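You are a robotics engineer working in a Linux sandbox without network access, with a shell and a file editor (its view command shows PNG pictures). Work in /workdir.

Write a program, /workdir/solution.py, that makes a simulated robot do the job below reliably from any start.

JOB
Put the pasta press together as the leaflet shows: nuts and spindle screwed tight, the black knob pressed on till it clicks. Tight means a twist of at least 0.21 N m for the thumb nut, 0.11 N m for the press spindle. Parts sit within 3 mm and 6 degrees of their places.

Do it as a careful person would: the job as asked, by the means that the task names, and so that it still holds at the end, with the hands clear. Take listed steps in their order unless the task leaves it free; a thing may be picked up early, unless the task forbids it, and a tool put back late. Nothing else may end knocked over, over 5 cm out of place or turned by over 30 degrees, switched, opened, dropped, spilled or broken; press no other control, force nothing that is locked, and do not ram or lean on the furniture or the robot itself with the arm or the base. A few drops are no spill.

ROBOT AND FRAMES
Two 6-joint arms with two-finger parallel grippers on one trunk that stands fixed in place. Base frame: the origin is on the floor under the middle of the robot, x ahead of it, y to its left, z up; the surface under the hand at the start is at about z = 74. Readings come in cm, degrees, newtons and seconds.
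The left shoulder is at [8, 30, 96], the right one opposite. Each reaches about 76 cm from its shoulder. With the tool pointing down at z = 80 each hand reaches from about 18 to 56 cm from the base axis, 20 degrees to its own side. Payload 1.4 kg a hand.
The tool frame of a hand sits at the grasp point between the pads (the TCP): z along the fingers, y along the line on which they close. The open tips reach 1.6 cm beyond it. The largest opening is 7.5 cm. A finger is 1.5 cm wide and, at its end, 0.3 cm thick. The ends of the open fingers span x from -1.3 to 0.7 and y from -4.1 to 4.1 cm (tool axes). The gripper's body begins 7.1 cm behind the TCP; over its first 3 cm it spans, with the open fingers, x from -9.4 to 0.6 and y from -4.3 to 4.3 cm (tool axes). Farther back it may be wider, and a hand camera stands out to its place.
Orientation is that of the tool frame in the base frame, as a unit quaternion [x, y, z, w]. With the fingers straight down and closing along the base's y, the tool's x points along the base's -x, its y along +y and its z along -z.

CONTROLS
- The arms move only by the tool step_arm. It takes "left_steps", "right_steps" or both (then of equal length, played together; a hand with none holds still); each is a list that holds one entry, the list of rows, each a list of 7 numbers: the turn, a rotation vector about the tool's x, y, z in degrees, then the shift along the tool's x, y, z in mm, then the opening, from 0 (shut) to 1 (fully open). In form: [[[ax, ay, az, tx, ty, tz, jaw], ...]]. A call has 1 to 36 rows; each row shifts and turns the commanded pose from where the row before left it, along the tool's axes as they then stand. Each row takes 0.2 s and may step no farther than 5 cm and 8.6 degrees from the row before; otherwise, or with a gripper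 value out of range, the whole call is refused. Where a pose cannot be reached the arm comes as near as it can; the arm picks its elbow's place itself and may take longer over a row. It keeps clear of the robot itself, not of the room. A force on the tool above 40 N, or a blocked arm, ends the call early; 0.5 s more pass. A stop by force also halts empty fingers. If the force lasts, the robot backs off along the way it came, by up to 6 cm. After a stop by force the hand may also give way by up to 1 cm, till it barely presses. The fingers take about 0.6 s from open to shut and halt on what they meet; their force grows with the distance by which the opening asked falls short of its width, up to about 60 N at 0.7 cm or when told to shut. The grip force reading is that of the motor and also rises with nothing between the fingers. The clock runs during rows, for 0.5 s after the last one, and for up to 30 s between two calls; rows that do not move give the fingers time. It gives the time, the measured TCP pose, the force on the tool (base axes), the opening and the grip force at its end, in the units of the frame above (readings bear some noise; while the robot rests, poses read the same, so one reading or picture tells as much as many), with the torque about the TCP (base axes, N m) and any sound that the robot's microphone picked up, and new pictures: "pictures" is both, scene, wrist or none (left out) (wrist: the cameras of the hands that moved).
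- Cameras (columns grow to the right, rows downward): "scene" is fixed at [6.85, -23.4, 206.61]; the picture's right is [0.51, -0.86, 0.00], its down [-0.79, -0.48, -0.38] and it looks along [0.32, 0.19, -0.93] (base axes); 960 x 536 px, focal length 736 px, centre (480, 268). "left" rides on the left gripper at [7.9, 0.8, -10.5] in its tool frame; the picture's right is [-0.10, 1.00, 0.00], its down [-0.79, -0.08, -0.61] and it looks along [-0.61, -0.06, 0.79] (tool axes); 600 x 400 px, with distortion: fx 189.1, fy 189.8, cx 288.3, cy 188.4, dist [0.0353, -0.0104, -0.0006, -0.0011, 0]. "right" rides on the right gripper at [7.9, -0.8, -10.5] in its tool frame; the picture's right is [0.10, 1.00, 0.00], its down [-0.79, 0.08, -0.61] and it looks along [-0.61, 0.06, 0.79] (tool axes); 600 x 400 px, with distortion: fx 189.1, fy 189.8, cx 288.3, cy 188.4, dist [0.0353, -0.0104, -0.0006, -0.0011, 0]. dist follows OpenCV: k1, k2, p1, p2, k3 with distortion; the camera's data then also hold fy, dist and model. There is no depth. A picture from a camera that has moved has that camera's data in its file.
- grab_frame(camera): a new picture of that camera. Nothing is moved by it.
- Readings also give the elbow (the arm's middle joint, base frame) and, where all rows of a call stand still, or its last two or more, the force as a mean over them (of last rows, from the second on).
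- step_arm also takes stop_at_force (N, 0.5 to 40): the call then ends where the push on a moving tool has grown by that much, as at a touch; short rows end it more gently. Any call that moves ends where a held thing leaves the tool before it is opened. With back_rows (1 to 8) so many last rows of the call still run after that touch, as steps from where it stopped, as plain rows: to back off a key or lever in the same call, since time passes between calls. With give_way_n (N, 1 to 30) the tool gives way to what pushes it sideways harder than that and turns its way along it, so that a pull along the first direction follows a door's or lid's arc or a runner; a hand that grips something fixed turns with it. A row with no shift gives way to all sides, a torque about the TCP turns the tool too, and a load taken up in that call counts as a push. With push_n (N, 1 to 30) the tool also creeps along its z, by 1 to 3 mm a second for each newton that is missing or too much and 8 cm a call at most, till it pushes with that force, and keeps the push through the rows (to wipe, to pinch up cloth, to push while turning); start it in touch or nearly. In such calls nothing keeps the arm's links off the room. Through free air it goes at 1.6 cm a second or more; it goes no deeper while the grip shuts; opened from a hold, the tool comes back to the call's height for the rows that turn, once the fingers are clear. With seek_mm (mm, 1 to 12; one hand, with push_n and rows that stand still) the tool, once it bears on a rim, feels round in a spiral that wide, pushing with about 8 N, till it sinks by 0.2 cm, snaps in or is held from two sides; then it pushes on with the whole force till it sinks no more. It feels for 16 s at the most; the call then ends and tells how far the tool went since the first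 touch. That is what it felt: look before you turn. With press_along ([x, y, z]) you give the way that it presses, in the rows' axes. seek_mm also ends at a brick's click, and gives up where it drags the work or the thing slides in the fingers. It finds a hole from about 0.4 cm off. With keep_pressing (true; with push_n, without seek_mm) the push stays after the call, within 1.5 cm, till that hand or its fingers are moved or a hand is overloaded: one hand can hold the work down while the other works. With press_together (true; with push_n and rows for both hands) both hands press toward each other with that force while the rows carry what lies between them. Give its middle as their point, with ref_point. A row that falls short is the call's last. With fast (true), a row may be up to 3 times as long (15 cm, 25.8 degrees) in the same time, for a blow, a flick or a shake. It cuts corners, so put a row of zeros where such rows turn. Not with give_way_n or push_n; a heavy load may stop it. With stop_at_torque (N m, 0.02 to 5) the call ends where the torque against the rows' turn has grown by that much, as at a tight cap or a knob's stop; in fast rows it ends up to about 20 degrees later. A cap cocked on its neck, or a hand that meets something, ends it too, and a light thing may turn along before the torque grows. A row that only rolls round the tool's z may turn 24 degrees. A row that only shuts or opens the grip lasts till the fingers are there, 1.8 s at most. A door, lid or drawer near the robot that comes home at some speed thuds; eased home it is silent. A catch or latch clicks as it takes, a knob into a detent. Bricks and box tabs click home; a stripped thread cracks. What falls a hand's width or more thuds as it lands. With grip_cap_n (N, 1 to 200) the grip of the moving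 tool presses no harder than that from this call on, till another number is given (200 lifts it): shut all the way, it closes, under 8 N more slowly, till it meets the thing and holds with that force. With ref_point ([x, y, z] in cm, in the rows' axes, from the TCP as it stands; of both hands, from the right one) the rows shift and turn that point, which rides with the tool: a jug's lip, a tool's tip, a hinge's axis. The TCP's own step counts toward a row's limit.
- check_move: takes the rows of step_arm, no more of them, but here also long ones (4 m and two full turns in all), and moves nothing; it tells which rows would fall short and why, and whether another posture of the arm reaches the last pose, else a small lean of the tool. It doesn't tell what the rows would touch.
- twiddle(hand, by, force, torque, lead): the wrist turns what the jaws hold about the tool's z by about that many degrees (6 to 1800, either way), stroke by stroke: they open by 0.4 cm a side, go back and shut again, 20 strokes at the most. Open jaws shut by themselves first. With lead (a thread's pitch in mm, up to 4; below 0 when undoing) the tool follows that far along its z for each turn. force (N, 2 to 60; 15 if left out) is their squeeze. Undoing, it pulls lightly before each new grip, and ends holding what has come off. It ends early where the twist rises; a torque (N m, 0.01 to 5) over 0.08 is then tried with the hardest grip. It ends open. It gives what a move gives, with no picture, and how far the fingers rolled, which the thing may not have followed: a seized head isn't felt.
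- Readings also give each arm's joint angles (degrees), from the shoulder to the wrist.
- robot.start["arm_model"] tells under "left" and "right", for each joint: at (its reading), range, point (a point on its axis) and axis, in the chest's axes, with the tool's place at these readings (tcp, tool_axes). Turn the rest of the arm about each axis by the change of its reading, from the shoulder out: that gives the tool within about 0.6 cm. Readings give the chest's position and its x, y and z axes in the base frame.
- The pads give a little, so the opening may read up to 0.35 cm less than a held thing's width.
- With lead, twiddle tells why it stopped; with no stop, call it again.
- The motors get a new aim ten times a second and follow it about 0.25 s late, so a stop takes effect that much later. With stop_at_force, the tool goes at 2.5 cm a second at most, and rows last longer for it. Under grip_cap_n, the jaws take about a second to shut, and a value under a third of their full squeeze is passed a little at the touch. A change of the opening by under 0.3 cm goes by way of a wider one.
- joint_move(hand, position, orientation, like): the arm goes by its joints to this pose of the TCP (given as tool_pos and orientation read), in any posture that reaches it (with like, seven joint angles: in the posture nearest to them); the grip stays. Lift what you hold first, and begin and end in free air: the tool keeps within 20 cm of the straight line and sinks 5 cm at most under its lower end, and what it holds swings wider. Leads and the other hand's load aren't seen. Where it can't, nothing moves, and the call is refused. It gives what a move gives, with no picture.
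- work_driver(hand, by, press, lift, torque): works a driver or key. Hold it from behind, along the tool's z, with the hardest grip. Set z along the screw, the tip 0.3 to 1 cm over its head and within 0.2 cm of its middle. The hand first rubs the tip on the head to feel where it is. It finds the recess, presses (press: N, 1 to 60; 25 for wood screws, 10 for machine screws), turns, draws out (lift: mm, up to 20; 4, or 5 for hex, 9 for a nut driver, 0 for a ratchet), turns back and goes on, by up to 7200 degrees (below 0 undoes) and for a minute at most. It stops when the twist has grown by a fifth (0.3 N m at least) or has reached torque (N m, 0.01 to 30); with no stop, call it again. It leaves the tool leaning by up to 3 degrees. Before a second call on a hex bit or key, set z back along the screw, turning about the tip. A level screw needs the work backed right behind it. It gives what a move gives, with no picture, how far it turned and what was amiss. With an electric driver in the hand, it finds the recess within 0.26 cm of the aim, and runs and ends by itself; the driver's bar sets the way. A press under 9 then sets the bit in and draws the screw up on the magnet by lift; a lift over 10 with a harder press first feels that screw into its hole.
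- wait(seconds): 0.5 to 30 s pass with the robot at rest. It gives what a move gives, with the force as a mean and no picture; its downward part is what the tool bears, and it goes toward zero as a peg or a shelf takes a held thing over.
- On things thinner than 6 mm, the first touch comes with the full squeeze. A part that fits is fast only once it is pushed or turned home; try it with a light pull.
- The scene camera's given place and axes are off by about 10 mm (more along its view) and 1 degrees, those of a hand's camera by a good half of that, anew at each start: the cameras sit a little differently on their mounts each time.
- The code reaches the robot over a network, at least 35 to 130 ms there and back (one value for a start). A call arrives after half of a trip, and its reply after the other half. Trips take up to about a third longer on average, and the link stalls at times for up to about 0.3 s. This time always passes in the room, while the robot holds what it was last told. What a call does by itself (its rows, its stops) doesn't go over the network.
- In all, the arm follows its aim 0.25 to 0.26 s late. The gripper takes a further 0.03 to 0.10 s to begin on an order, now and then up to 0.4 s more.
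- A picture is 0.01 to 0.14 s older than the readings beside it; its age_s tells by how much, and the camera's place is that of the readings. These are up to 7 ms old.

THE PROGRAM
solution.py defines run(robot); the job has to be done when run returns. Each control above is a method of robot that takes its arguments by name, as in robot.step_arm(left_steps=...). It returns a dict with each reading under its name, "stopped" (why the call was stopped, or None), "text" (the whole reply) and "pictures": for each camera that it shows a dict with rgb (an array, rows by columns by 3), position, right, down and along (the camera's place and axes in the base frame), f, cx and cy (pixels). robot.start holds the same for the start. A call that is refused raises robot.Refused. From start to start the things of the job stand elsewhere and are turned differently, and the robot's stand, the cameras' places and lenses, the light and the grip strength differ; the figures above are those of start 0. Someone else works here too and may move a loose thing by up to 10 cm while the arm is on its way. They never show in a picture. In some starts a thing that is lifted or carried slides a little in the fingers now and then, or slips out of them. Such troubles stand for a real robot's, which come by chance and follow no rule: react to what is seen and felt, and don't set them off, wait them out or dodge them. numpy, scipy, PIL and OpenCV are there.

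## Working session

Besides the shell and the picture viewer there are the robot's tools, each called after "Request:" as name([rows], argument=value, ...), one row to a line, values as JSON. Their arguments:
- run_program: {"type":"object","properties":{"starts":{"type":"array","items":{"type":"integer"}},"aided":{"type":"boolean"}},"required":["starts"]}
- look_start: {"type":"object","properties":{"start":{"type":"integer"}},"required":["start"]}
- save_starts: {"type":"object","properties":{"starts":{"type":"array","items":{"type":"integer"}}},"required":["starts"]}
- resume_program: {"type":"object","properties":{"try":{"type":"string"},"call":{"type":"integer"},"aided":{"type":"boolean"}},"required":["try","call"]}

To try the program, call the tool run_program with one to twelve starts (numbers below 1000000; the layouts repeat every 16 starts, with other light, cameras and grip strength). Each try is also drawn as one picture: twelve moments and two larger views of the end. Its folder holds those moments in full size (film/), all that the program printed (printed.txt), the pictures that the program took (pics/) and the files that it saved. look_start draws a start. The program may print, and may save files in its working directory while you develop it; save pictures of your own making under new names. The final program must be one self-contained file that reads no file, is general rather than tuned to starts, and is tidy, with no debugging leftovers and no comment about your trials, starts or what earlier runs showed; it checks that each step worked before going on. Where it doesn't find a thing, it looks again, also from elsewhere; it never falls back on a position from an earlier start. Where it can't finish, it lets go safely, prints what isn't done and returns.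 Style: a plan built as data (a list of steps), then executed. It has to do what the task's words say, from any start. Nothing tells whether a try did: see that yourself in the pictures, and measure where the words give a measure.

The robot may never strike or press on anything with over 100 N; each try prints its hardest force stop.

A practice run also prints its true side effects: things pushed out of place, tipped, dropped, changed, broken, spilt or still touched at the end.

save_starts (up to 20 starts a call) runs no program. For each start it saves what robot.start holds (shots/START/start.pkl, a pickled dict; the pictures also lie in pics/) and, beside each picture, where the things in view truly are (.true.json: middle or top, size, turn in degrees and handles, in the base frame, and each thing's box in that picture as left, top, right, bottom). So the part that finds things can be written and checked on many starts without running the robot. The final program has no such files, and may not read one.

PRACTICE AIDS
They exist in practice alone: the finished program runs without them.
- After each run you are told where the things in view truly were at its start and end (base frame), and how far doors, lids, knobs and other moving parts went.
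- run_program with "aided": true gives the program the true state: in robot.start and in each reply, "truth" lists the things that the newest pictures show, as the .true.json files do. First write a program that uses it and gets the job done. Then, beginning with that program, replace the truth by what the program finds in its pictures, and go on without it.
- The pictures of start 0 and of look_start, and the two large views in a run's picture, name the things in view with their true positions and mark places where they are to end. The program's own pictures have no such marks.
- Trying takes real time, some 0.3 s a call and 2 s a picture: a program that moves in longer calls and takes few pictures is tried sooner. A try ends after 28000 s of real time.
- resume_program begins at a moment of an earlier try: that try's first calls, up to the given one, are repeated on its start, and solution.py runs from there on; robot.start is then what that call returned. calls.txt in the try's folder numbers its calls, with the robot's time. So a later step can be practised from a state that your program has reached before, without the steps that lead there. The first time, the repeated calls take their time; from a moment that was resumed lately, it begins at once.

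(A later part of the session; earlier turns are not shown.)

```bash
cd /workdir && cat src/e_world.py src/f_find.py
```

```text
from d_picture import *  # build:drop


def variances(degrees, cm):
    return np.r_[np.radians(np.broadcast_to(degrees, 3)), np.broadcast_to(cm, 3)] ** 2


class Link:
    """A frame whose pose on its parent is known only as well as the world's covariance says."""

    def __init__(self, world, parent=None, variance=np.zeros(6)):
        self.world, self.parent, self.local = world, parent, np.eye(4)
        self.slot = slice(len(world.cov), len(world.cov) + len(variance))
        world.cov = np.pad(world.cov, (0, len(variance)))
        world.cov[self.slot, self.slot] = np.diag(variance)
        world.links.append(self)

    @property
    def pose(self):
        return self.local if self.parent is None else self.parent.pose @ self.local

    def own_jacobian(self):
        return adjoint(self.pose)

    def jacobian(self):
        J = np.zeros((6, len(self.world.cov))) if self.parent is None else self.parent.jacobian()
        J[:, self.slot] = self.own_jacobian()
        return J

    def nudge(self, change, undo=False):
        self.local = self.local @ (inv(twist(change)) if undo else twist(change))

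    def loosen(self, degrees, cm, keep=1.0):
        cov = self.world.cov
        cov[self.slot] *= keep
        cov[:, self.slot] *= keep
        cov[self.slot, self.slot] += np.diag(variances(degrees, cm))

    def put(self, pose, degrees, cm, parent=None):
        self.parent, self.local = parent, pose if parent is None else inv(parent.pose) @ pose
        self.loosen(degrees, cm, keep=0.0)


class Thing(Link):
    """A part of the press, its base or the spindle's stand."""

    def __init__(self, world, name):
        super().__init__(world)
        self.name, self.kind = name, name.split()[-1]
        self.solids = SHAPES[self.kind]
        self.known = self.fitted = False


class Arm(Link):
    """An arm with the errors of its readings: joint offsets, and a tilt and shift of the shoulder."""

    def __init__(self, world, hand):
        super().__init__(world, world.trunk, np.r_[np.radians([2.2] * 6 + [0.8] * 2), [1.2] * 3] ** 2)
        self.hand, self.errors, self.tied = hand, np.zeros(11), False
        self.tool = Link(world, self, variances(0.3, 0.15))
        self.camera = Link(world, self.tool, variances(0.5, 0.35))
        self.read, self.joints, self.opening = np.eye(4), None, 0.0

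    def shoulder(self):
        root = frame(p=arm_root(self.hand))
        return root @ twist(np.insert(self.errors[6:], 2, 0.0)) @ inv(root)

    def nudge(self, change, undo=False):
        self.errors = self.errors + (-change if undo else change)
        true, self.points, self.axes = forward(self.hand, self.joints + np.degrees(self.errors[:6]))
        self.local = self.shoulder() @ true @ inv(forward(self.hand, self.joints)[0]) @ self.read

    def own_jacobian(self):
        joints = np.c_[self.axes, np.cross(self.points, self.axes)].T
        root = np.delete(adjoint(frame(p=arm_root(self.hand))), 2, axis=1)
        return adjoint(self.parent.pose @ self.shoulder()) @ np.c_[joints, root]

    def follow(self, read, joints, opening):
        """Take over a new reading. What was learnt of the joints' play fades as they move."""
        travel = np.inf if self.joints is None else np.abs(joints - self.joints).sum()
        self.read, self.joints, self.opening = read, joints, opening
        self.nudge(0.0)
        keep = np.exp(-travel / 60.0) * (0.85 if travel > 0.25 else 0.995)
        self.tool.local = twist(untwist(self.tool.local) * np.exp(-travel / 60.0))
        self.tool.loosen(0.3 * np.sqrt(1 - keep ** 2), 0.15 * np.sqrt(1 - keep ** 2), keep)

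    def joints_for(self, pose):
        """The joint readings at which the tool truly has this pose, or None if it is too far."""
        q = inverse(self.hand, inv(self.parent.pose @ self.shoulder()) @ pose @ inv(self.tool.local))
        return None if q is None else q - np.degrees(self.errors[:6])

    def joints_now(self):
        q = self.joints_for(self.tool.pose)
        return q if q is not None and np.abs(q - self.joints).max() < 5 else self.joints

    def pose_at(self, joints):
        return self.parent.pose @ self.shoulder() @ forward(self.hand, joints + np.degrees(self.errors[:6]))[0] @ self.tool.local

    def root(self):
        return apply(self.parent.pose, arm_root(self.hand))

    def bearing(self, point):
        return azimuth(point - self.root())

    def off_the_trunk(self, pose):
        return apply(inv(self.parent.pose) @ pose, [WRIST_IN_TOOL, self.camera.local[:3, 3]])[:, 0].min() > 21.0

    def fingers(self):
        return [(FINGERS[side], self.tool.pose @ frame(p=(0, side * self.opening / 2, 0))) for side in (-1, 1)]


class View:
    """A hand's picture, the reading that goes with it, and what fitting it to the world gave."""

    def __init__(self, arm, data):
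        self.arm, self.picture = arm, Picture(data)
        self.reading = (arm.read, arm.joints, arm.opening)
        self.camera, self.support = arm.camera.pose, {}

    def confirms(self, thing):
        good, seen = self.support.get(thing, (0, 0))
        return good >= max(10, 0.55 * seen)


class World:
    """Where everything is, in the frame of the press's base, kept by a Kalman filter on outlines."""

    def __init__(self, names):
        self.cov, self.links = np.zeros((0, 0)), []
        self.trunk = Link(self)
        self.trunk.local = frame(p=-TABLE_Z * UP)
        self.arms = {hand: Arm(self, hand) for hand in SIDE}
        self.things = {name: Thing(self, name) for name in names}
        self.random = np.random.default_rng(0)

    def known(self):
        return [thing for thing in self.things.values() if thing.known]

    def nudge(self, change, undo=False):
        for link in self.links:
            link.nudge(change[link.slot], undo)

    def scene(self, arm):
        """The bodies before a hand's camera, and the links of those whose outlines are fitted."""
        other = self.arms[OTHER[arm.hand]]
        bodies = [(thing.solids, thing.pose) for thing in self.known()] + arm.fingers()
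        bodies += [(PALM, arm.tool.pose), (PALM + BOOM, other.tool.pose)] + other.fingers()
        return bodies, self.known() + [arm.tool] * 2

    def settle(self, view, change, ignored):
        """Pull the outlines onto the picture from a first guess; the world is left as it was."""
        camera, picture, size = view.arm.camera, view.picture, len(self.cov)
        widest = 8.0
        while True:
            self.nudge(change)
            bodies, links = self.scene(view.arm)
            outline = Outline(picture, camera.pose, bodies, range(len(links)))
            relative = [adjoint(inv(camera.pose)) @ (link.jacobian() - camera.jacobian()) for link in links]
            self.nudge(change, undo=True)
            groups = [(links[i], relative[i], outline.body == i) for i in np.unique(outline.body)]
            lever = outline.leverage(picture)
            A = np.zeros((len(lever), size))
            for _, J, own in groups:
                A[own] = lever[own] @ J
            spread = np.minimum(np.sqrt((A @ self.cov * A).sum(1) + 0.6), widest)
            offset, quality = outline.match(picture, spread)
            trust = (quality > 0.1) * np.minimum(quality / 0.5, 1) * np.where(outline.clear, 1.0, 0.4)
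            bias = np.c_[0.15 * outline.normal, np.full(len(lever), 0.25)]
            wanted, error = offset + A @ change, offset
            for scale in (1.0, 0.6, 0.45):
                H, g = np.zeros((size, size)), np.zeros(size)
                weight = trust / (1 + (error / (scale * spread)) ** 2) / (0.3 * spread ** 2 + 0.1)
                for link, J, own in groups:
                    if link not in ignored and np.mean(trust[own] > 0) > 0.3:
                        L, B, w = np.c_[lever[own], wanted[own]], bias[own], weight[own]
                        M = L.T * w @ L - L.T * w @ B @ np.linalg.solve(B.T * w @ B + np.eye(3), B.T * w @ L)
                        H += J.T @ M[:6, :6] @ J
                        g += J.T @ M[:6, 6]
                cov = np.linalg.solve(np.eye(size) + self.cov @ H, self.cov)
                change = cov @ g
                error = wanted - A @ change
            if widest <= 0.8:
                break
            widest = max(0.8, spread.max() * (0.85 if np.abs(error - offset).max() > 0.5 * spread.max() else 0.5))
        agrees = (quality > 0.1) & (np.abs(error) < 1.0)
        support = {link: (0, 0) for link in links}
        for link, _, own in groups:
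            support[link] = (support[link][0] + agrees[own].sum(), support[link][1] + own.sum())
        return change, (cov + cov.T) / 2, support

    def fit(self, view, guess=None, tries=1, need=None):
        """Learn from a view, unless it fails to show the needed thing. What it does not bear out has no say."""
        guess = np.zeros(len(self.cov)) if guess is None else guess
        starts = [guess] + [self.random.multivariate_normal(guess, 0.3 * self.cov, check_valid="ignore") for _ in range(tries - 1)]
        results = [self.settle(view, start, ()) for start in starts]
        change, cov, support = max(results, key=lambda result: sum(good for good, _ in result[2].values()))
        doubted = [link for link, (good, seen) in support.items() if 0 < good < 0.4 * seen]
        if doubted:
            change, cov, support = self.settle(view, change, doubted)
        view.support = support
        if need is not None and not view.confirms(need):
            return False
        self.nudge(change)
        self.cov, view.camera = cov, view.arm.camera.pose
        return True

    def guess(self, view, thing, seen):
        """The likeliest change that puts a thing about where it was seen, in the camera's frame."""
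        camera = view.arm.camera
        J = adjoint(inv(thing.pose)) @ (thing.jacobian() - camera.jacobian())
        miss = untwist(inv(thing.pose) @ camera.pose @ seen)
        return self.cov @ J.T @ np.linalg.solve(J @ self.cov @ J.T + np.diag(variances(4.0, 0.4)), miss)

    def recall(self, view):
        """Set an arm to the reading at which a view was taken."""
        view.arm.follow(*view.reading)
        view.camera = view.arm.camera.pose
from e_world import *  # build:drop

TILE = 8.0


def free_pixels(world, view):
    """Which pixels show neither the hand nor a thing that is known already."""
    picture, tool = view.picture, view.camera @ inv(view.arm.camera.local)
    bodies = [(thing.solids, thing.pose) for thing in world.known()] + [(PALM, tool)]
    bodies += [(FINGERS[side], tool @ frame(p=(0, side * view.reading[2] / 2, 0))) for side in (-1, 1)]
    grid = np.stack(np.meshgrid(*(np.arange(1.5, n, 4) for n in picture.size)), -1)
    rays = picture.rays(grid.reshape(-1, 2)) @ view.camera[:3, :3].T
    free = (cast(bodies, view.camera[:3, 3], rays)[2] < 0).reshape(grid.shape[:2])
    return np.pad(cv2.resize(free.astype(np.float32), picture.size.tolist())[2:-2, 2:-2], 2)


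def square(half, step):
    line = np.arange(-half, half + step / 2, step)
    return np.stack(np.meshgrid(line, line, 0.0), -1).reshape(-1, 3)


def evidence(view, free, kind, pose, shifts, width):
    """For a pose under each shift: how well the picture shows the outline, and what share of it is in sight."""
    picture, paint = view.picture, PAINT[kind]
    outline = Outline(picture, view.camera, [(SHAPES[kind], pose)], [0])
    if paint in SCORED:
        outline.keep(outline.inner == paint)
    if len(outline.body) < 12 or not picture.shows(outline.pixel, 7).all():
        return np.zeros((2, len(shifts)))
    outline.keep(slice(None, None, 1 + len(outline.body) // 90))
    pixels = picture.project(np.float32(outline.seen) + np.float32(shifts @ view.camera[:3, :3])[:, None])
    out = np.float32(width * outline.normal)
    if paint in SCORED:
        score = sample(picture.score[paint], pixels - out) - sample(picture.score[paint], pixels + out)
    else:
        jump, ripple = (np.abs(sample(picture.rgb, pixels + d) - sample(picture.rgb, pixels - d)) @ np.ones(3, np.float32)
                        for d in (out, out[:, ::-1] * np.float32([1, -1])))
        score = (jump - ripple) / (jump + 25.0)
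    wood = np.maximum(0.3 + 0.7 * sample(picture.score[ROOM], pixels + 2 * out), outline.outer != ROOM)
    sight = sample(free, pixels - out)
    return np.array([(np.maximum(score, 0) * wood * sight).mean(1), sight.mean(1)])


def apart(found):
    """The best of each cluster among (score, pose), best first."""
    best = []
    for score, pose in sorted(found, key=lambda entry: -entry[0])[:200]:
        if all(np.linalg.norm(pose[:3, 3] - other[:3, 3]) > 2.0 for _, other in best):
            best.append((score, pose))
    return best


def sweep(world, view, free, kind, rests, width):
    """Slide a thing's outline over the table, in each of its resting poses, as one view sees it."""
    picture, to_camera = view.picture, inv(view.camera)
    hint = picture.score[PAINT[kind]] if PAINT[kind] in SCORED else cv2.dilate(1 - picture.score[ROOM], np.ones((11, 11)))
    hint = cv2.blur(hint * free, (7, 7))
    tiles = apply(world.trunk.pose, [(x, y, 0) for x in np.arange(20, 78, TILE) for y in np.arange(-52, 53, TILE)])
    for tile in tiles * [1, 1, 0]:
        grid = square(0.55 * TILE, 1.3 * width * max(apply(to_camera, tile)[2], 15.0) / picture.focal[0])
        for rest in rests:
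            marks = apply(to_camera, tile + grid + apply(rest, MARK[kind]))
            pixels = picture.project(marks)
            likely = grid[(marks[:, 2] > 5) & (np.linalg.norm(marks, axis=1) < 55) & picture.shows(pixels, 6)
                          & (sample(hint, pixels[None])[0] > 0.25)]
            if len(likely):
                middle = likely.mean(0)
                score, sight = evidence(view, free, kind, shifted(rest, tile + middle), likely - middle, width)
                score /= np.maximum(sight, 0.75)
                yield score.max(), shifted(rest, tile + likely[score.argmax()])


def scan(world, views, kind, rests, width=1.6):
    """Likely poses of a thing on the table, scored by all the views together, best first."""
    masks = [free_pixels(world, view) for view in views]
    found, shifts = [], square(0.45, 0.15)
    for view, free in zip(views, masks):
        for _, pose in apart(sweep(world, view, free, kind, rests, width))[:3]:
            score, sight = sum(evidence(*pair, kind, pose, shifts, width) for pair in zip(views, masks))
            score /= sight + 0.5
            found.append((score.max(), shifted(pose, shifts[score.argmax()])))
    return apart(found)


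def turned(rest, period, step):
    return [frame(turn("z", yaw)) @ rest for yaw in np.arange(-period / 2, period / 2, step)] or [rest]


def find_base(world, views):
    """Tie each arm to the press's base. Returns whether both have seen it."""
    base = world.things["base"]
    for hand in ("right", "left"):
        arm, found, base.known = world.arms[hand], [], False
        for view in views:
            if view.arm is arm and not arm.tied:
                world.recall(view)
                found += [(score, view, inv(view.camera) @ pose)
                          for score, pose in scan(world, [view], "base", turned(np.eye(4), 180, 10), 4.0)[:1]]
        base.known = True
        for _, view, seen in sorted(found, key=lambda entry: -entry[0]):
            world.recall(view)
            if not world.arms[OTHER[hand]].tied:
                world.trunk.put(inv(view.camera @ seen) @ world.trunk.pose, (0.2, 0.2, 10), (8, 8, 0.5))
            arm.tied = world.fit(view, world.guess(view, base, seen), tries=3, need=base)
            if arm.tied:
                break
    return all(arm.tied for arm in world.arms.values())


def find_thing(world, views, thing, rests):
    """Look for a thing on the table, and take the first place that the views bear out."""
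    thing.known = False
    found = scan(world, views, thing.kind, rests)
    for score, pose in found[:3]:
        thing.known = score > 0.15
        thing.put(pose, (0, 0, 5), (0.4, 0.4, 0))
        for view in sorted(views, key=lambda v: np.linalg.norm(v.camera[:3, 3] - pose[:3, 3])) if thing.known else ():
            world.recall(view)
            if world.fit(view, need=thing):
                thing.debug = (round(float(score), 2), [round(float(s), 2) for s, p in found if p is not pose][:2], view.support[thing])  # build:drop
                return True
        thing.known = False
    return False
```

```bash
cd /workdir && cat src/g_plan.py src/h_hands.py
```

```text
from f_find import *  # build:drop
from functools import cache

PINCH = np.array([-0.3, 0.0, 0.9])
JOINT_LEVER = np.array([0.9, 0.9, 0.7, 0.45, 0.3, 0.2])


class Trouble(Exception):
    """A step did not work out."""


def skin(solids, step=0.8):
    """Points spread over the edges and round faces of some solids."""
    points = []
    for solid in solids:
        if isinstance(solid, Hull):
            points += [solid.corners] + [along(*solid.corners[line], step)[0] for line in solid.lines]
            continue
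        for a, b, _ in solid.faces():
            for r, z in np.linspace(a, b, 2 + int(np.linalg.norm(b - a) / step)):
                angle = np.linspace(0, 2 * np.pi, 6 + int(5 * r / step), endpoint=False)
                points.append(solid.at + np.c_[r * np.cos(angle), r * np.sin(angle), z + 0 * angle])
    return np.unique(np.vstack(points).round(3), axis=0)


SKIN = {kind: skin(solids) for kind, solids in SHAPES.items()}


def hand_solids(opening):
    return PALM + BOOM + [Hull([(x, side * (opening / 2 + y), z) for z, near, far, thick in JAW_LEVELS[k:k + 2]
                                for x in (near, far) for y in (0, thick)], HIDDEN)
                          for k in range(len(JAW_LEVELS) - 1) for side in (-1, 1)]


def joint_margin(q):
    """Degrees left to the nearest joint limit; a nearly straight elbow counts as one."""
    return -np.inf if q is None else min((q - JOINT_RANGE[:, 0]).min(), (JOINT_RANGE[:, 1] - q).min(), q[2] - 26.0)


def pinch_pose(point, heading, lean):
    return tool_pose(point, heading, lean) @ frame(p=-PINCH)


class Space:
    """The room that one hand has, with what it holds, among the things and the other hand."""

    def __init__(self, world, arm, opening, without=(), other_poses=None):
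        other = world.arms[OTHER[arm.hand]]
        things = [thing for thing in world.known() if thing not in without]
        self.arm, self.solids = arm, hand_solids(opening)
        self.load = [(thing.kind, thing.local) for thing in things if thing.parent is arm.tool]
        self.corners = np.vstack([solid.corners for solid in self.solids])
        self.points = np.vstack([np.zeros((0, 3))] + [apply(thing.pose, SKIN[thing.kind]) for thing in things
                                                      if thing.parent is not arm.tool])
        cloud = skin(hand_solids(7.5), 2.0)
        self.rival = np.vstack([np.zeros((0, 3))] + [apply(pose, cloud) for pose in
                                                     ([other.tool.pose] if other_poses is None else other_poses)])

    def clearance(self, pose, enough=3.0):
        """The narrowest gap, in cm, with the tool at this pose."""
        gap = min(enough, apply(pose, self.corners)[:, 2].min() + 0.3)
        for kind, local in self.load:
            gap = min(gap, apply(pose @ local, SKIN[kind])[:, 2].min() + 0.3)
        for cloud, berth in ((self.points, 0.0), (self.rival, 2.0)):
            for solids, local in [(self.solids, np.eye(4))] + [(SHAPES[kind], local) for kind, local in self.load]:
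                points = apply(inv(pose @ local), cloud)
                reach = (points * points).sum(1)
                for solid in solids:
                    near = reach - 2 * points @ solid.centre < (solid.radius + max(gap, 0) + berth) ** 2 - solid.centre @ solid.centre
                    if near.any():
                        gap = min(gap, solid.distance(points[near]).min() - berth)
        return gap

    def route(self, goal):
        """Joint waypoints to a pose: out of the present place, across and in, the shortest clear way."""
        arm = self.arm
        ends = [arm.tool.pose, goal]
        tight = [(pose[:3, 3], self.clearance(pose)) for pose in ends]

        def clear(a, b, berth):
            line = np.linspace(a, b, 2 + int(np.abs(b - a) @ JOINT_LEVER / 2.5))[1:]
            for q in line[np.argsort(np.arange(1, len(line) + 1) * 0.618 % 1)]:
                pose = arm.pose_at(q)
                need = min([berth] + [gap - 0.25 + 0.08 * berth * np.linalg.norm(pose[:3, 3] - p) for p, gap in tight])
                if self.clearance(pose, need) < need:
                    return False
            return True

        def leg(pose, up, back):
            inward = unit((arm.root() - pose[:3, 3]) * [1, 1, 0]) if back > 0 else unit(pose[:3, 0] * [1, 1, 0])
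            return [arm.joints_for(shifted(pose, part * (up * UP + abs(back) * inward))) for part in (0, 0.25, 0.5, 0.75, 1)]

        exits, entries = ([way for up in (0, 3, 6, 10, 14, 19) for back in (0, 4, 9, 15, -4, -9)
                           for way in [leg(pose, up, back)] if min(map(joint_margin, way[1:])) > 1] for pose in ends)
        exits = [[arm.joints_now()] + way[1:] for way in exits] + [[arm.joints_now()]]
        pairs = sorted(((i, j) for i in range(len(exits)) for j in range(len(entries))), key=lambda pair: np.linalg.norm(
            np.diff(exits[pair[0]] + entries[pair[1]][::-1], axis=0) * JOINT_LEVER, axis=1).sum())
        for berth in (2.5, 1.2):
            open_exit, open_entry = (cache(lambda k, ways=ways: all(clear(a, b, berth) for a, b in zip(ways[k], ways[k][1:])))
                                     for ways in (exits, entries))
            for i, j in pairs:
                if open_exit(i) and open_entry(j) and clear(exits[i][-1], entries[j][-1], berth):
                    return exits[i][1:] + entries[j][::-1]
        raise Trouble(f"the {arm.hand} hand has no clear way")


def viewpoint(world, space, picture, targets, eyes, hiding=()):
    """The tool pose that best shows the target points, among eyes given as (place, merit)."""
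    arm, options = space.arm, []
    bodies = [(thing.solids, thing.pose) for thing in world.known()] + list(hiding)
    for eye, merit in eyes:
        distance = np.linalg.norm(targets - eye, axis=1)
        unhidden = cast(bodies, eye, unit(targets - eye))[0] > distance - 4.0
        for heading in arm.bearing(eye) + np.arange(-90, 91, 15):
            for lean in range(-15, 76, 15):
                pose = tool_pose(eye, heading, lean) @ frame(p=-arm.camera.local[:3, 3])
                seen = apply(inv(pose @ arm.camera.local), targets)
                shown = unhidden & (seen[:, 2] > 0) & picture.shows(picture.project(seen), 25)
                if shown.mean() > 0.4 and joint_margin(arm.joints_for(pose)) > 8 and arm.off_the_trunk(pose):
                    shown &= np.isinf(cast([(space.solids, pose)], eye, unit(targets - eye))[0])
                    options.append((merit + 2 * shown.mean() + unit(seen)[:, 2].mean(), pose))
    for _, pose in sorted(options, key=lambda option: -option[0]):
        if space.clearance(pose) >= 2.5:
            return pose
    raise Trouble(f"the {arm.hand} hand has no place to look from")
from g_plan import *  # build:drop

FULL_OPENING = 7.5
FRICTION = np.array([0.22, 0.65, 0.35, 0.3, 0.28, 0.25])
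MOST_ROWS = 36


class Hands:
    """Moves the arms to true poses, and feeds every reading and picture to the world."""

    def __init__(self, robot, world):
        self.robot, self.world = robot, world
        self.jaw = {hand: robot.start[hand + "_opening"] for hand in SIDE}
        self.drag = {hand: np.zeros(6) for hand in SIDE}
        self.take(robot.start)
        self.views = {}
        for hand, arm in world.arms.items():
            arm.camera.local = inv(arm.read) @ Picture(robot.start["pictures"][hand]).given
            self.views[hand] = View(arm, robot.start["pictures"][hand])

    def take(self, reply):
        self.reply = reply
        for hand, arm in self.world.arms.items():
            read = frame(Rotation.from_quat(reply[hand + "_orientation"]).as_matrix(), reply[hand + "_tool_pos"])
            arm.follow(read, np.delete(reply[hand + "_joint angles"], 2), reply[hand + "_opening"])
        return reply

    def row(self, hand, step=np.zeros(6)):
        return [*np.degrees(step[:3]).tolist(), *(10 * step[3:]).tolist(), float(np.clip(self.jaw[hand] / FULL_OPENING, 0, 1))]

    def rest(self, hand, rows=1, **options):
        return self.take(self.robot.step_arm(**{hand + "_steps": [[self.row(hand)] * rows]}, **options))

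    def set_jaw(self, hand, opening, **options):
        self.jaw[hand] = opening
        return self.rest(hand, 2, **options)

    def snap(self, *hands):
        reply = self.take(self.robot.step_arm(pictures="wrist", **{hand + "_steps": [[self.row(hand)]] for hand in hands}))
        self.views.update({hand: View(self.world.arms[hand], reply["pictures"][hand]) for hand in hands})
        return [self.views[hand] for hand in hands]

    def follow(self, hand, waypoints, pace=3.0, **options):
        """Run through joint waypoints at about `pace` cm a row, each joint led by as much as its friction holds back."""
        arm = self.world.arms[hand]
        corners = np.array([arm.joints_now()] + list(waypoints))
        fine = np.vstack([corners[:1]] + [np.linspace(a, b, 2 + int(np.abs(b - a).max() / 3))[1:] for a, b in zip(corners, corners[1:])])
        poses = [forward(hand, q)[0] for q in fine]
        steps = np.array([untwist(inv(a) @ b) for a, b in zip(poses, poses[1:])])
        cost = np.maximum(np.linalg.norm(steps[:, 3:], axis=1) / pace, np.degrees(np.linalg.norm(steps[:, :3], axis=1)) / min(6.0, 4 * pace))
        clock = np.r_[0, np.cumsum(cost + 1e-9)]
        times = np.linspace(0, clock[-1], 2 + int(clock[-1]))
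        path = np.column_stack([np.interp(times, clock, column) for column in fine.T])
        drags = [self.drag[hand]]
        for change in np.diff(path, axis=0):
            drags.append(np.clip(drags[-1] + change / 0.08, -1, 1))
        aims = [forward(hand, q + FRICTION * drag)[0] for q, drag in zip(path, drags)]
        rows = [self.row(hand, untwist(inv(a) @ b)) for a, b in zip(aims, aims[1:])]
        for first in range(0, len(rows), MOST_ROWS):
            reply = self.take(self.robot.step_arm(**{hand + "_steps": [rows[first:first + MOST_ROWS]]}, **options))
            if reply["stopped"]:
                break
        self.drag[hand] = np.zeros(6) if reply["stopped"] else drags[-1]
        return reply

    def glide(self, hand, *poses, pace=1.0, **options):
        """Move in straight lines through true poses."""
        arm = self.world.arms[hand]
        waypoints = []
        for a, b in zip((arm.tool.pose,) + poses, poses):
            step = untwist(inv(a) @ b)
            count = 1 + int(np.linalg.norm(step * [10, 10, 10, 1, 1, 1]))
            waypoints += [arm.joints_for(a @ twist(step * (k + 1) / count)) for k in range(count)]
        if any(q is None for q in waypoints):
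            raise Trouble(f"the {hand} hand does not reach")
        return self.follow(hand, waypoints, pace, **options)

    def travel(self, hand, goal, without=()):
        """Go to a pose by a clear way."""
        arm = self.world.arms[hand]
        space = Space(self.world, arm, max(arm.opening, self.jaw[hand]), without)
        return self.follow(hand, space.route(goal))
```

```bash
cd /workdir && cat src/i_job.py src/x_dev.py src/x_exp.py src/x_run.py
```

```text
from h_hands import *  # build:drop
from collections import namedtuple

Grip = namedtuple("Grip", "height width top")
GRIPS = {"die": Grip(1.8, 4.6, 2.0), "barrel": Grip(7.3, 5.6, 8.5), "piston": Grip(3.6, 2.2, 4.2), "yoke": Grip(1.4, 3.6, 2.2),
         "nut": Grip(1.4, 3.0, 1.6), "spindle": Grip(6.6, 2.8, 8.0), "wheel": Grip(2.1, 2.8, 2.3), "knob": Grip(1.4, 2.2, 2.1)}
Step = namedtuple("Step", "part hand y entry seat tip", defaults=[0])
PLAN = [Step("die", "left", 0, 6.0, 5.35, 10), Step("barrel", "left", 0, 6.95, 5.65), Step("piston", "left", 0, 14.15, 10.5),
        Step("yoke", "right", 0, 17.65, 14.15), Step("left nut", "left", POST_Y, 17.65, 15.95), Step("right nut", "right", -POST_Y, 17.65, 15.95),
        Step("spindle", "right", 0, 16.3, 11.3), Step("wheel", "right", 0, 22.3, 18.9), Step("knob", "left", 0, 22.3, 21.2)]
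NAMES = ["base", "yoke", "wheel", "die", "piston", "barrel", "spindle", "stand", "knob", "left nut", "right nut"]
SURVEY = [((32, 23, 96), -12, 0), ((44, 17, 95.5), -15, 18), ((44, 28, 95), 5, 15)]


class Job:
    def __init__(self, robot):
        self.world = World(NAMES)
        self.hands = Hands(robot, self.world)

    def survey(self):
        world, hands = self.world, self.hands
        views = list(hands.views.values())
        for (x, y, z), heading, lean in SURVEY:
            for hand, s in SIDE.items():
                hands.follow(hand, [inverse(hand, tool_pose((x, -s * y - 3, z), -s * heading, lean))])
                hands.jaw[hand] = max(hands.jaw[hand] - 3.5, 0)
            views += hands.snap(*SIDE)
        if not find_base(world, views[:2] + views[4:6]) and not find_base(world, views):
            raise Trouble("the base is not in sight")
        self.refit(views)
        for name in NAMES[1:]:
            thing = world.things[name]
            if name != "stand":
                found = find_thing(world, views, thing, turned(frame(p=UP * 0.8 * (name == "spindle")), TURN_PERIOD.get(thing.kind, 0), 8))
                note(name, found, thing.pose[:3, 3])  # dev
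        left, right, stand = (world.things[name] for name in ("left nut", "right nut", "stand"))
        if left.pose[1, 3] < right.pose[1, 3]:
            world.things.update({"left nut": right, "right nut": left})
        stand.known = True
        stand.put(frame(p=world.things["spindle"].pose[:3, 3] * [1, 1, 0]), (0, 0, 10), (0.2, 0.2, 0))
        self.refit(views)

    def refit(self, views):
        for view in views:
            self.world.recall(view)
            self.world.fit(view)

    def look(self, *hands):
        for thing in self.world.known():
            if thing.parent is not None:
                thing.loosen(0.7, 0.06)
            elif thing.kind in GRIPS:
                thing.loosen((0, 0, 0.3), (0.02, 0.02, 0))
        views = self.hands.snap(*hands)
        for view in views:
            self.world.fit(view)
        dev_look(self, views)  # dev
        return views

    def choose_grip(self, step):
        world, thing, arm = self.world, self.world.things[step.part], self.world.arms[step.hand]
        grip = GRIPS[thing.kind]

        def best(pose, lean, space, rise):
            point, options = apply(pose, grip.height * UP), []
            bearing = arm.bearing(point)
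            headings = azimuth(pose[:3, 1]) + np.array([0, 180]) if thing.kind == "yoke" else bearing + np.arange(-70, 71, 5)
            for heading in headings:
                poses = [pinch_pose(point + up * UP, heading, lean) for up in (0, rise / 2, rise)]
                margin = min(joint_margin(arm.joints_for(p)) for p in poses)
                if margin > 2:
                    gap = min(space.clearance(p) for p in poses)
                    options.append((-1 / max(gap + 0.1, 1e-3) - 20 / margin - abs(wrap(heading - bearing)) / 200, heading, gap, margin))
            return max(options, default=(-np.inf, 0))

        wide, narrow = (Space(world, arm, min(grip.width + extra, FULL_OPENING), [thing], []) for extra in (2.4, 0.6))
        options = []
        for lean in range(15, 56, 5):
            pick, place = best(thing.pose, lean, wide, 4), best(frame(p=(0, step.y, step.seat)), lean + step.tip, narrow, step.entry - step.seat + 1.5)
            options.append((pick[0] + place[0] - abs(lean - 25) / 50, lean, pick[1], place[1]))
            note("  lean", lean, np.array(pick), np.array(place))  # dev
        return max(options)[1:]

    def pick(self, step, lean, heading):
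        world, hands, hand = self.world, self.hands, step.hand
        thing, arm = world.things[step.part], world.arms[step.hand]
        grip = GRIPS[thing.kind]
        hands.set_jaw(hand, min(grip.width + 2.4, FULL_OPENING))

        def aim(up):
            turn_by = wrap(azimuth(thing.pose[:3, 1]) - heading, 180) if thing.kind == "yoke" else 0
            return pinch_pose(apply(thing.pose, (grip.height + up) * UP), heading + turn_by, lean)

        hands.travel(hand, aim(grip.top - grip.height + 3.5))
        for up in (grip.top - grip.height + 1.6, 0.2, 0, 0):
            view, = self.look(hand)
            if up > 1 and not view.confirms(thing):
                raise Trouble("moved")
            hands.glide(hand, aim(up), pace=0.6)
        self.look(hand)
        note("pick error", untwist(inv(aim(0)) @ arm.tool.pose) * [57, 57, 57, 10, 10, 10])  # dev
        hands.set_jaw(hand, 0.0)
        note("opening", arm.opening, hands.reply[hand + "_grip_force"])  # dev
        thing.put(thing.pose, 2.0, 0.15, arm.tool)
        hands.glide(hand, shifted(arm.tool.pose, (4.5 if thing.kind == "spindle" else 3) * UP))
        self.look(hand)

    def observe(self, step, poses):
        world, hand = self.world, OTHER[step.hand]
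        middle = np.array([0, step.y, step.entry])
        targets = np.vstack([middle + [(x, y, z) for x in (-2.5, 2.5) for y in (-2.5, 2.5) for z in (0, 3)], [(0, 0, 6), (-5, -8, 1), (-5, 8, 1)]])
        heading = azimuth(-poses[0][:3, 0])
        eyes = [(middle + turn("z", a) @ [-r, 0, up], abs(np.sin(np.radians(a - heading))) - r / 15)
                for a in -SIDE[step.hand] * np.arange(0, 91, 15) for r, up in ((17, 7), (21, 8), (25, 10))]
        goal = viewpoint(world, Space(world, world.arms[hand], 0, other_poses=poses), self.hands.views[hand].picture, targets, eyes)
        note("observer", apply(goal, world.arms[hand].camera.local[:3, 3]), goal[:3, 3], goal[:3, 2])  # dev
        self.hands.jaw[hand] = 0
        self.hands.travel(hand, goal)

    def carrying_pose(self, thing, point, heading):
        """The tool pose that holds a thing upright with its foot at this point."""
        axis = tool_pose(point, heading, 0)[:3, :3] @ thing.local[:3, 2]
        R = rot(unit(np.cross(axis, UP)) * np.arccos(np.clip(axis[2], -1, 1))) @ tool_pose(point, heading, 0)[:3, :3]
        R = turn("y", -10 * (thing.kind == "die")) @ R
        if thing.kind == "yoke":
            R = turn("z", -wrap(azimuth(R @ thing.local[:3, 0]), 180)) @ R
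        return frame(R, point - R @ thing.local[:3, 3])

    def steer(self, hand, thing, point, heading, within=0.06, tries=6):
        arm = self.world.arms[hand]
        for attempt in range(tries + 1):
            self.look(hand, OTHER[hand])
            miss = point - thing.pose[:3, 3]
            if attempt == tries or (np.linalg.norm(miss[:2]) < within and abs(miss[2]) < 0.25):
                return
            step = untwist(inv(arm.tool.pose) @ self.carrying_pose(thing, point, heading))
            self.hands.glide(hand, arm.tool.pose @ twist(step * (1.0 if np.linalg.norm(miss) > 0.8 else 0.7)), pace=0.4)
import pickle, time
np.set_printoptions(precision=2, suppress=True, linewidth=220)
CALLS = open('calls.pkl', 'wb')
LOG = open('log.txt', 'w')
def note(*a):
    print(*[round(float(x), 2) if isinstance(x, float) else x for x in a], file=LOG, flush=True)
def overlay(w, v, name, k=2, extra=()):
    b, l = w.scene(v.arm); pic = v.picture
    o = Outline(pic, v.arm.camera.pose, b, range(len(l))); off, q = o.match(pic, np.full(len(o.body), 1.0))
    im = cv2.resize(np.clip(pic.rgb, 0, 255).astype(np.uint8)[..., ::-1], None, fx=k, fy=k, interpolation=cv2.INTER_CUBIC).copy()
    for i, p in enumerate(o.pixel):
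        c = (0, 255, 0) if (q[i] > 0.1 and abs(off[i]) < 1) else (255, 255, 0) if q[i] > 0.1 else (255, 0, 255)
        cv2.circle(im, tuple(int(x) for x in ((p + .5) * k - .5) * 16), 8, c, -1, cv2.LINE_AA, 4)
    cv2.imwrite(name + '.jpg', im[::-1, ::-1], [cv2.IMWRITE_JPEG_QUALITY, 92])
TRUE = {'die': 'pasta die', 'barrel': 'press barrel', 'piston': 'press piston', 'yoke': 'press yoke', 'wheel': 'hand wheel', 'nut': 'thumb nut', 'spindle': 'press spindle', 'knob': 'spindle knob'}
class Spy:
    def __init__(self, robot, n=0):
        self.r, self.n, self.start, self.Refused = robot, n, robot.start, robot.Refused
    def __getattr__(self, name):
        def call(**kw):
            self.n += 1
            r = getattr(self.r, name)(**kw)
            pickle.dump((self.n, kw, {k: v for k, v in r.items() if k != 'pictures'}), CALLS); CALLS.flush()
            extra = [l for l in r['text'].split('\n') if not l.startswith(('time_s', 'left_', 'right_', 'chest', 'left joints', 'right joints', 'stops so far'))]
            opts = {k: v for k, v in kw.items() if not k.endswith('_steps') and k not in ('pictures', 'press_along')}
            if (extra and 'pictures' not in kw) or r['stopped'] or opts:
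                h = 'left' if 'left_steps' in kw else 'right'
                note(f'  #{self.n}', opts, '|'.join(extra)[:400], 'F', r[h + '_contact_force'], 'M', r[h + '_ft_torque'], 'op', r[h + '_opening'])
            return r
        return call
def dev_look(job, views):
    n = job.hands.robot.n; th = getattr(job, 'focus', None)
    for v in views: overlay(job.world, v, f'o{n:04d}{v.arm.hand[0]}')
    if th is None: return
    P = th.pose
    T = [(np.r_[np.subtract(t['centre'][:2], (50, -5)), t['foot_top_z'][0] - 74], t['tilt'], t['yaw']) for t in job.hands.reply.get('truth', []) if t['name'] == TRUE[th.kind]]
    t = min(T, key=lambda t: np.linalg.norm(t[0] - P[:3, 3])) if T else ()
    note(f'  #{n} look', th.kind, P[:3, 3], np.degrees(P[:2, 2]).round(1), round(azimuth(P[:3, 0])) if th.kind in TURN_PERIOD else '', *['%d/%d' % v.support.get(th, (0, 0)) for v in views], 'base', *['%d/%d' % v.support[job.world.things['base']] for v in views], 'true', *t)
def save(job, name):
    r, v = job.hands.robot, job.hands.views
    job.hands.robot = None; job.hands.views = None
    pickle.dump((r.n, dev_pack(job)), open(name + '.pkl', 'wb')); job.hands.robot = r; job.hands.views = v
    note('SAVED', name, 'call', r.n, 't', job.hands.reply['time_s'])
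def dev_pack(job):
    import sys, types
    m = sys.modules.setdefault(Job.__module__, types.ModuleType(Job.__module__))
    for k, c in list(globals().items()):
        if isinstance(c, type): setattr(m, k, c)
    return job
def load(robot, path):
    dev_pack(None)
    n, job = pickle.load(open('/workdir/runs/' + path + '.pkl', 'rb'))
    job.hands.robot = Spy(robot, n); job.hands.take(robot.start); job.hands.views = {}; job.hands.snap(*SIDE)
    return job
def park(job,hand):
    job.hands.travel(hand, job.world.trunk.pose @ tool_pose((36,-SIDE[hand]*30,96),0,15))
def fetch(job,step):
    H=job.hands;w=job.world;th=job.focus=w.things[step.part];h=step.hand;arm=w.arms[h]
    note('==',step.part)
    lean,hp,hs=job.choose_grip(step);note('grip',lean,hp,hs)
    park(job,OTHER[h])
    for k in range(2):
        try: job.pick(step,lean,hp);break
        except Trouble as e:
            note('trouble',e);park(job,h);th.known=False;vs=job.look(*SIDE);find_thing(w,vs,th,turned(np.eye(4),TURN_PERIOD.get(th.kind,0),8));lean,hp,hs=job.choose_grip(step)
    at=lambda z:np.array([0,step.y,z])
    job.observe(step,[job.carrying_pose(th,at(z),hs+d) for z in(step.seat,step.entry+3) for d in((-45,0,45) if th.kind in('nut','spindle') else (0,))])
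    H.travel(h,job.carrying_pose(th,at(step.entry+1.5),hs))
    job.steer(h,th,at(step.entry+0.5),hs);job.hs=hs;job.lean=lean
    save(job,step.part.replace(' ','')+'_over')
def down(job,h): return (job.world.arms[h].tool.pose[:3,:3].T@-UP).tolist()
def insert(job,step):
    H=job.hands;w=job.world;th=w.things[step.part];h=step.hand;arm=w.arms[h];hs=job.hs
    at=lambda z:np.array([0,step.y,z])
    H.glide(h,job.carrying_pose(th,at(step.seat-0.1),hs),pace=0.2,stop_at_force=8);job.look(h,OTHER[h])
    if th.pose[2,3]>step.seat+0.3:
        H.rest(h,5,push_n=8,seek_mm=4,press_along=down(job,h));th.loosen(2,.1);job.look(h,OTHER[h])
def release(job,step):
    H=job.hands;w=job.world;th=w.things[step.part];h=step.hand;arm=w.arms[h]
    H.set_jaw(h,arm.opening+0.9);th.put(th.pose,1,0.2)
    if th.kind=='piston': th.put(frame(p=(0,0,6.95)),0,0.05)
    job.look(h,OTHER[h])
    H.glide(h,shifted(arm.tool.pose,4*UP));job.look(h,OTHER[h]);park(job,h)
    save(job,step.part.replace(' ','')+'_done')
def run(robot):
    job=load(robot,'010_start0/piston_done');job.world.things['die'].put(frame(p=(0,0,4.95)),0,0.05)
    for step in PLAN[3:4]:
        fetch(job,step);insert(job,step);release(job,step)
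    fetch(job,PLAN[4]);insert(job,PLAN[4])
```

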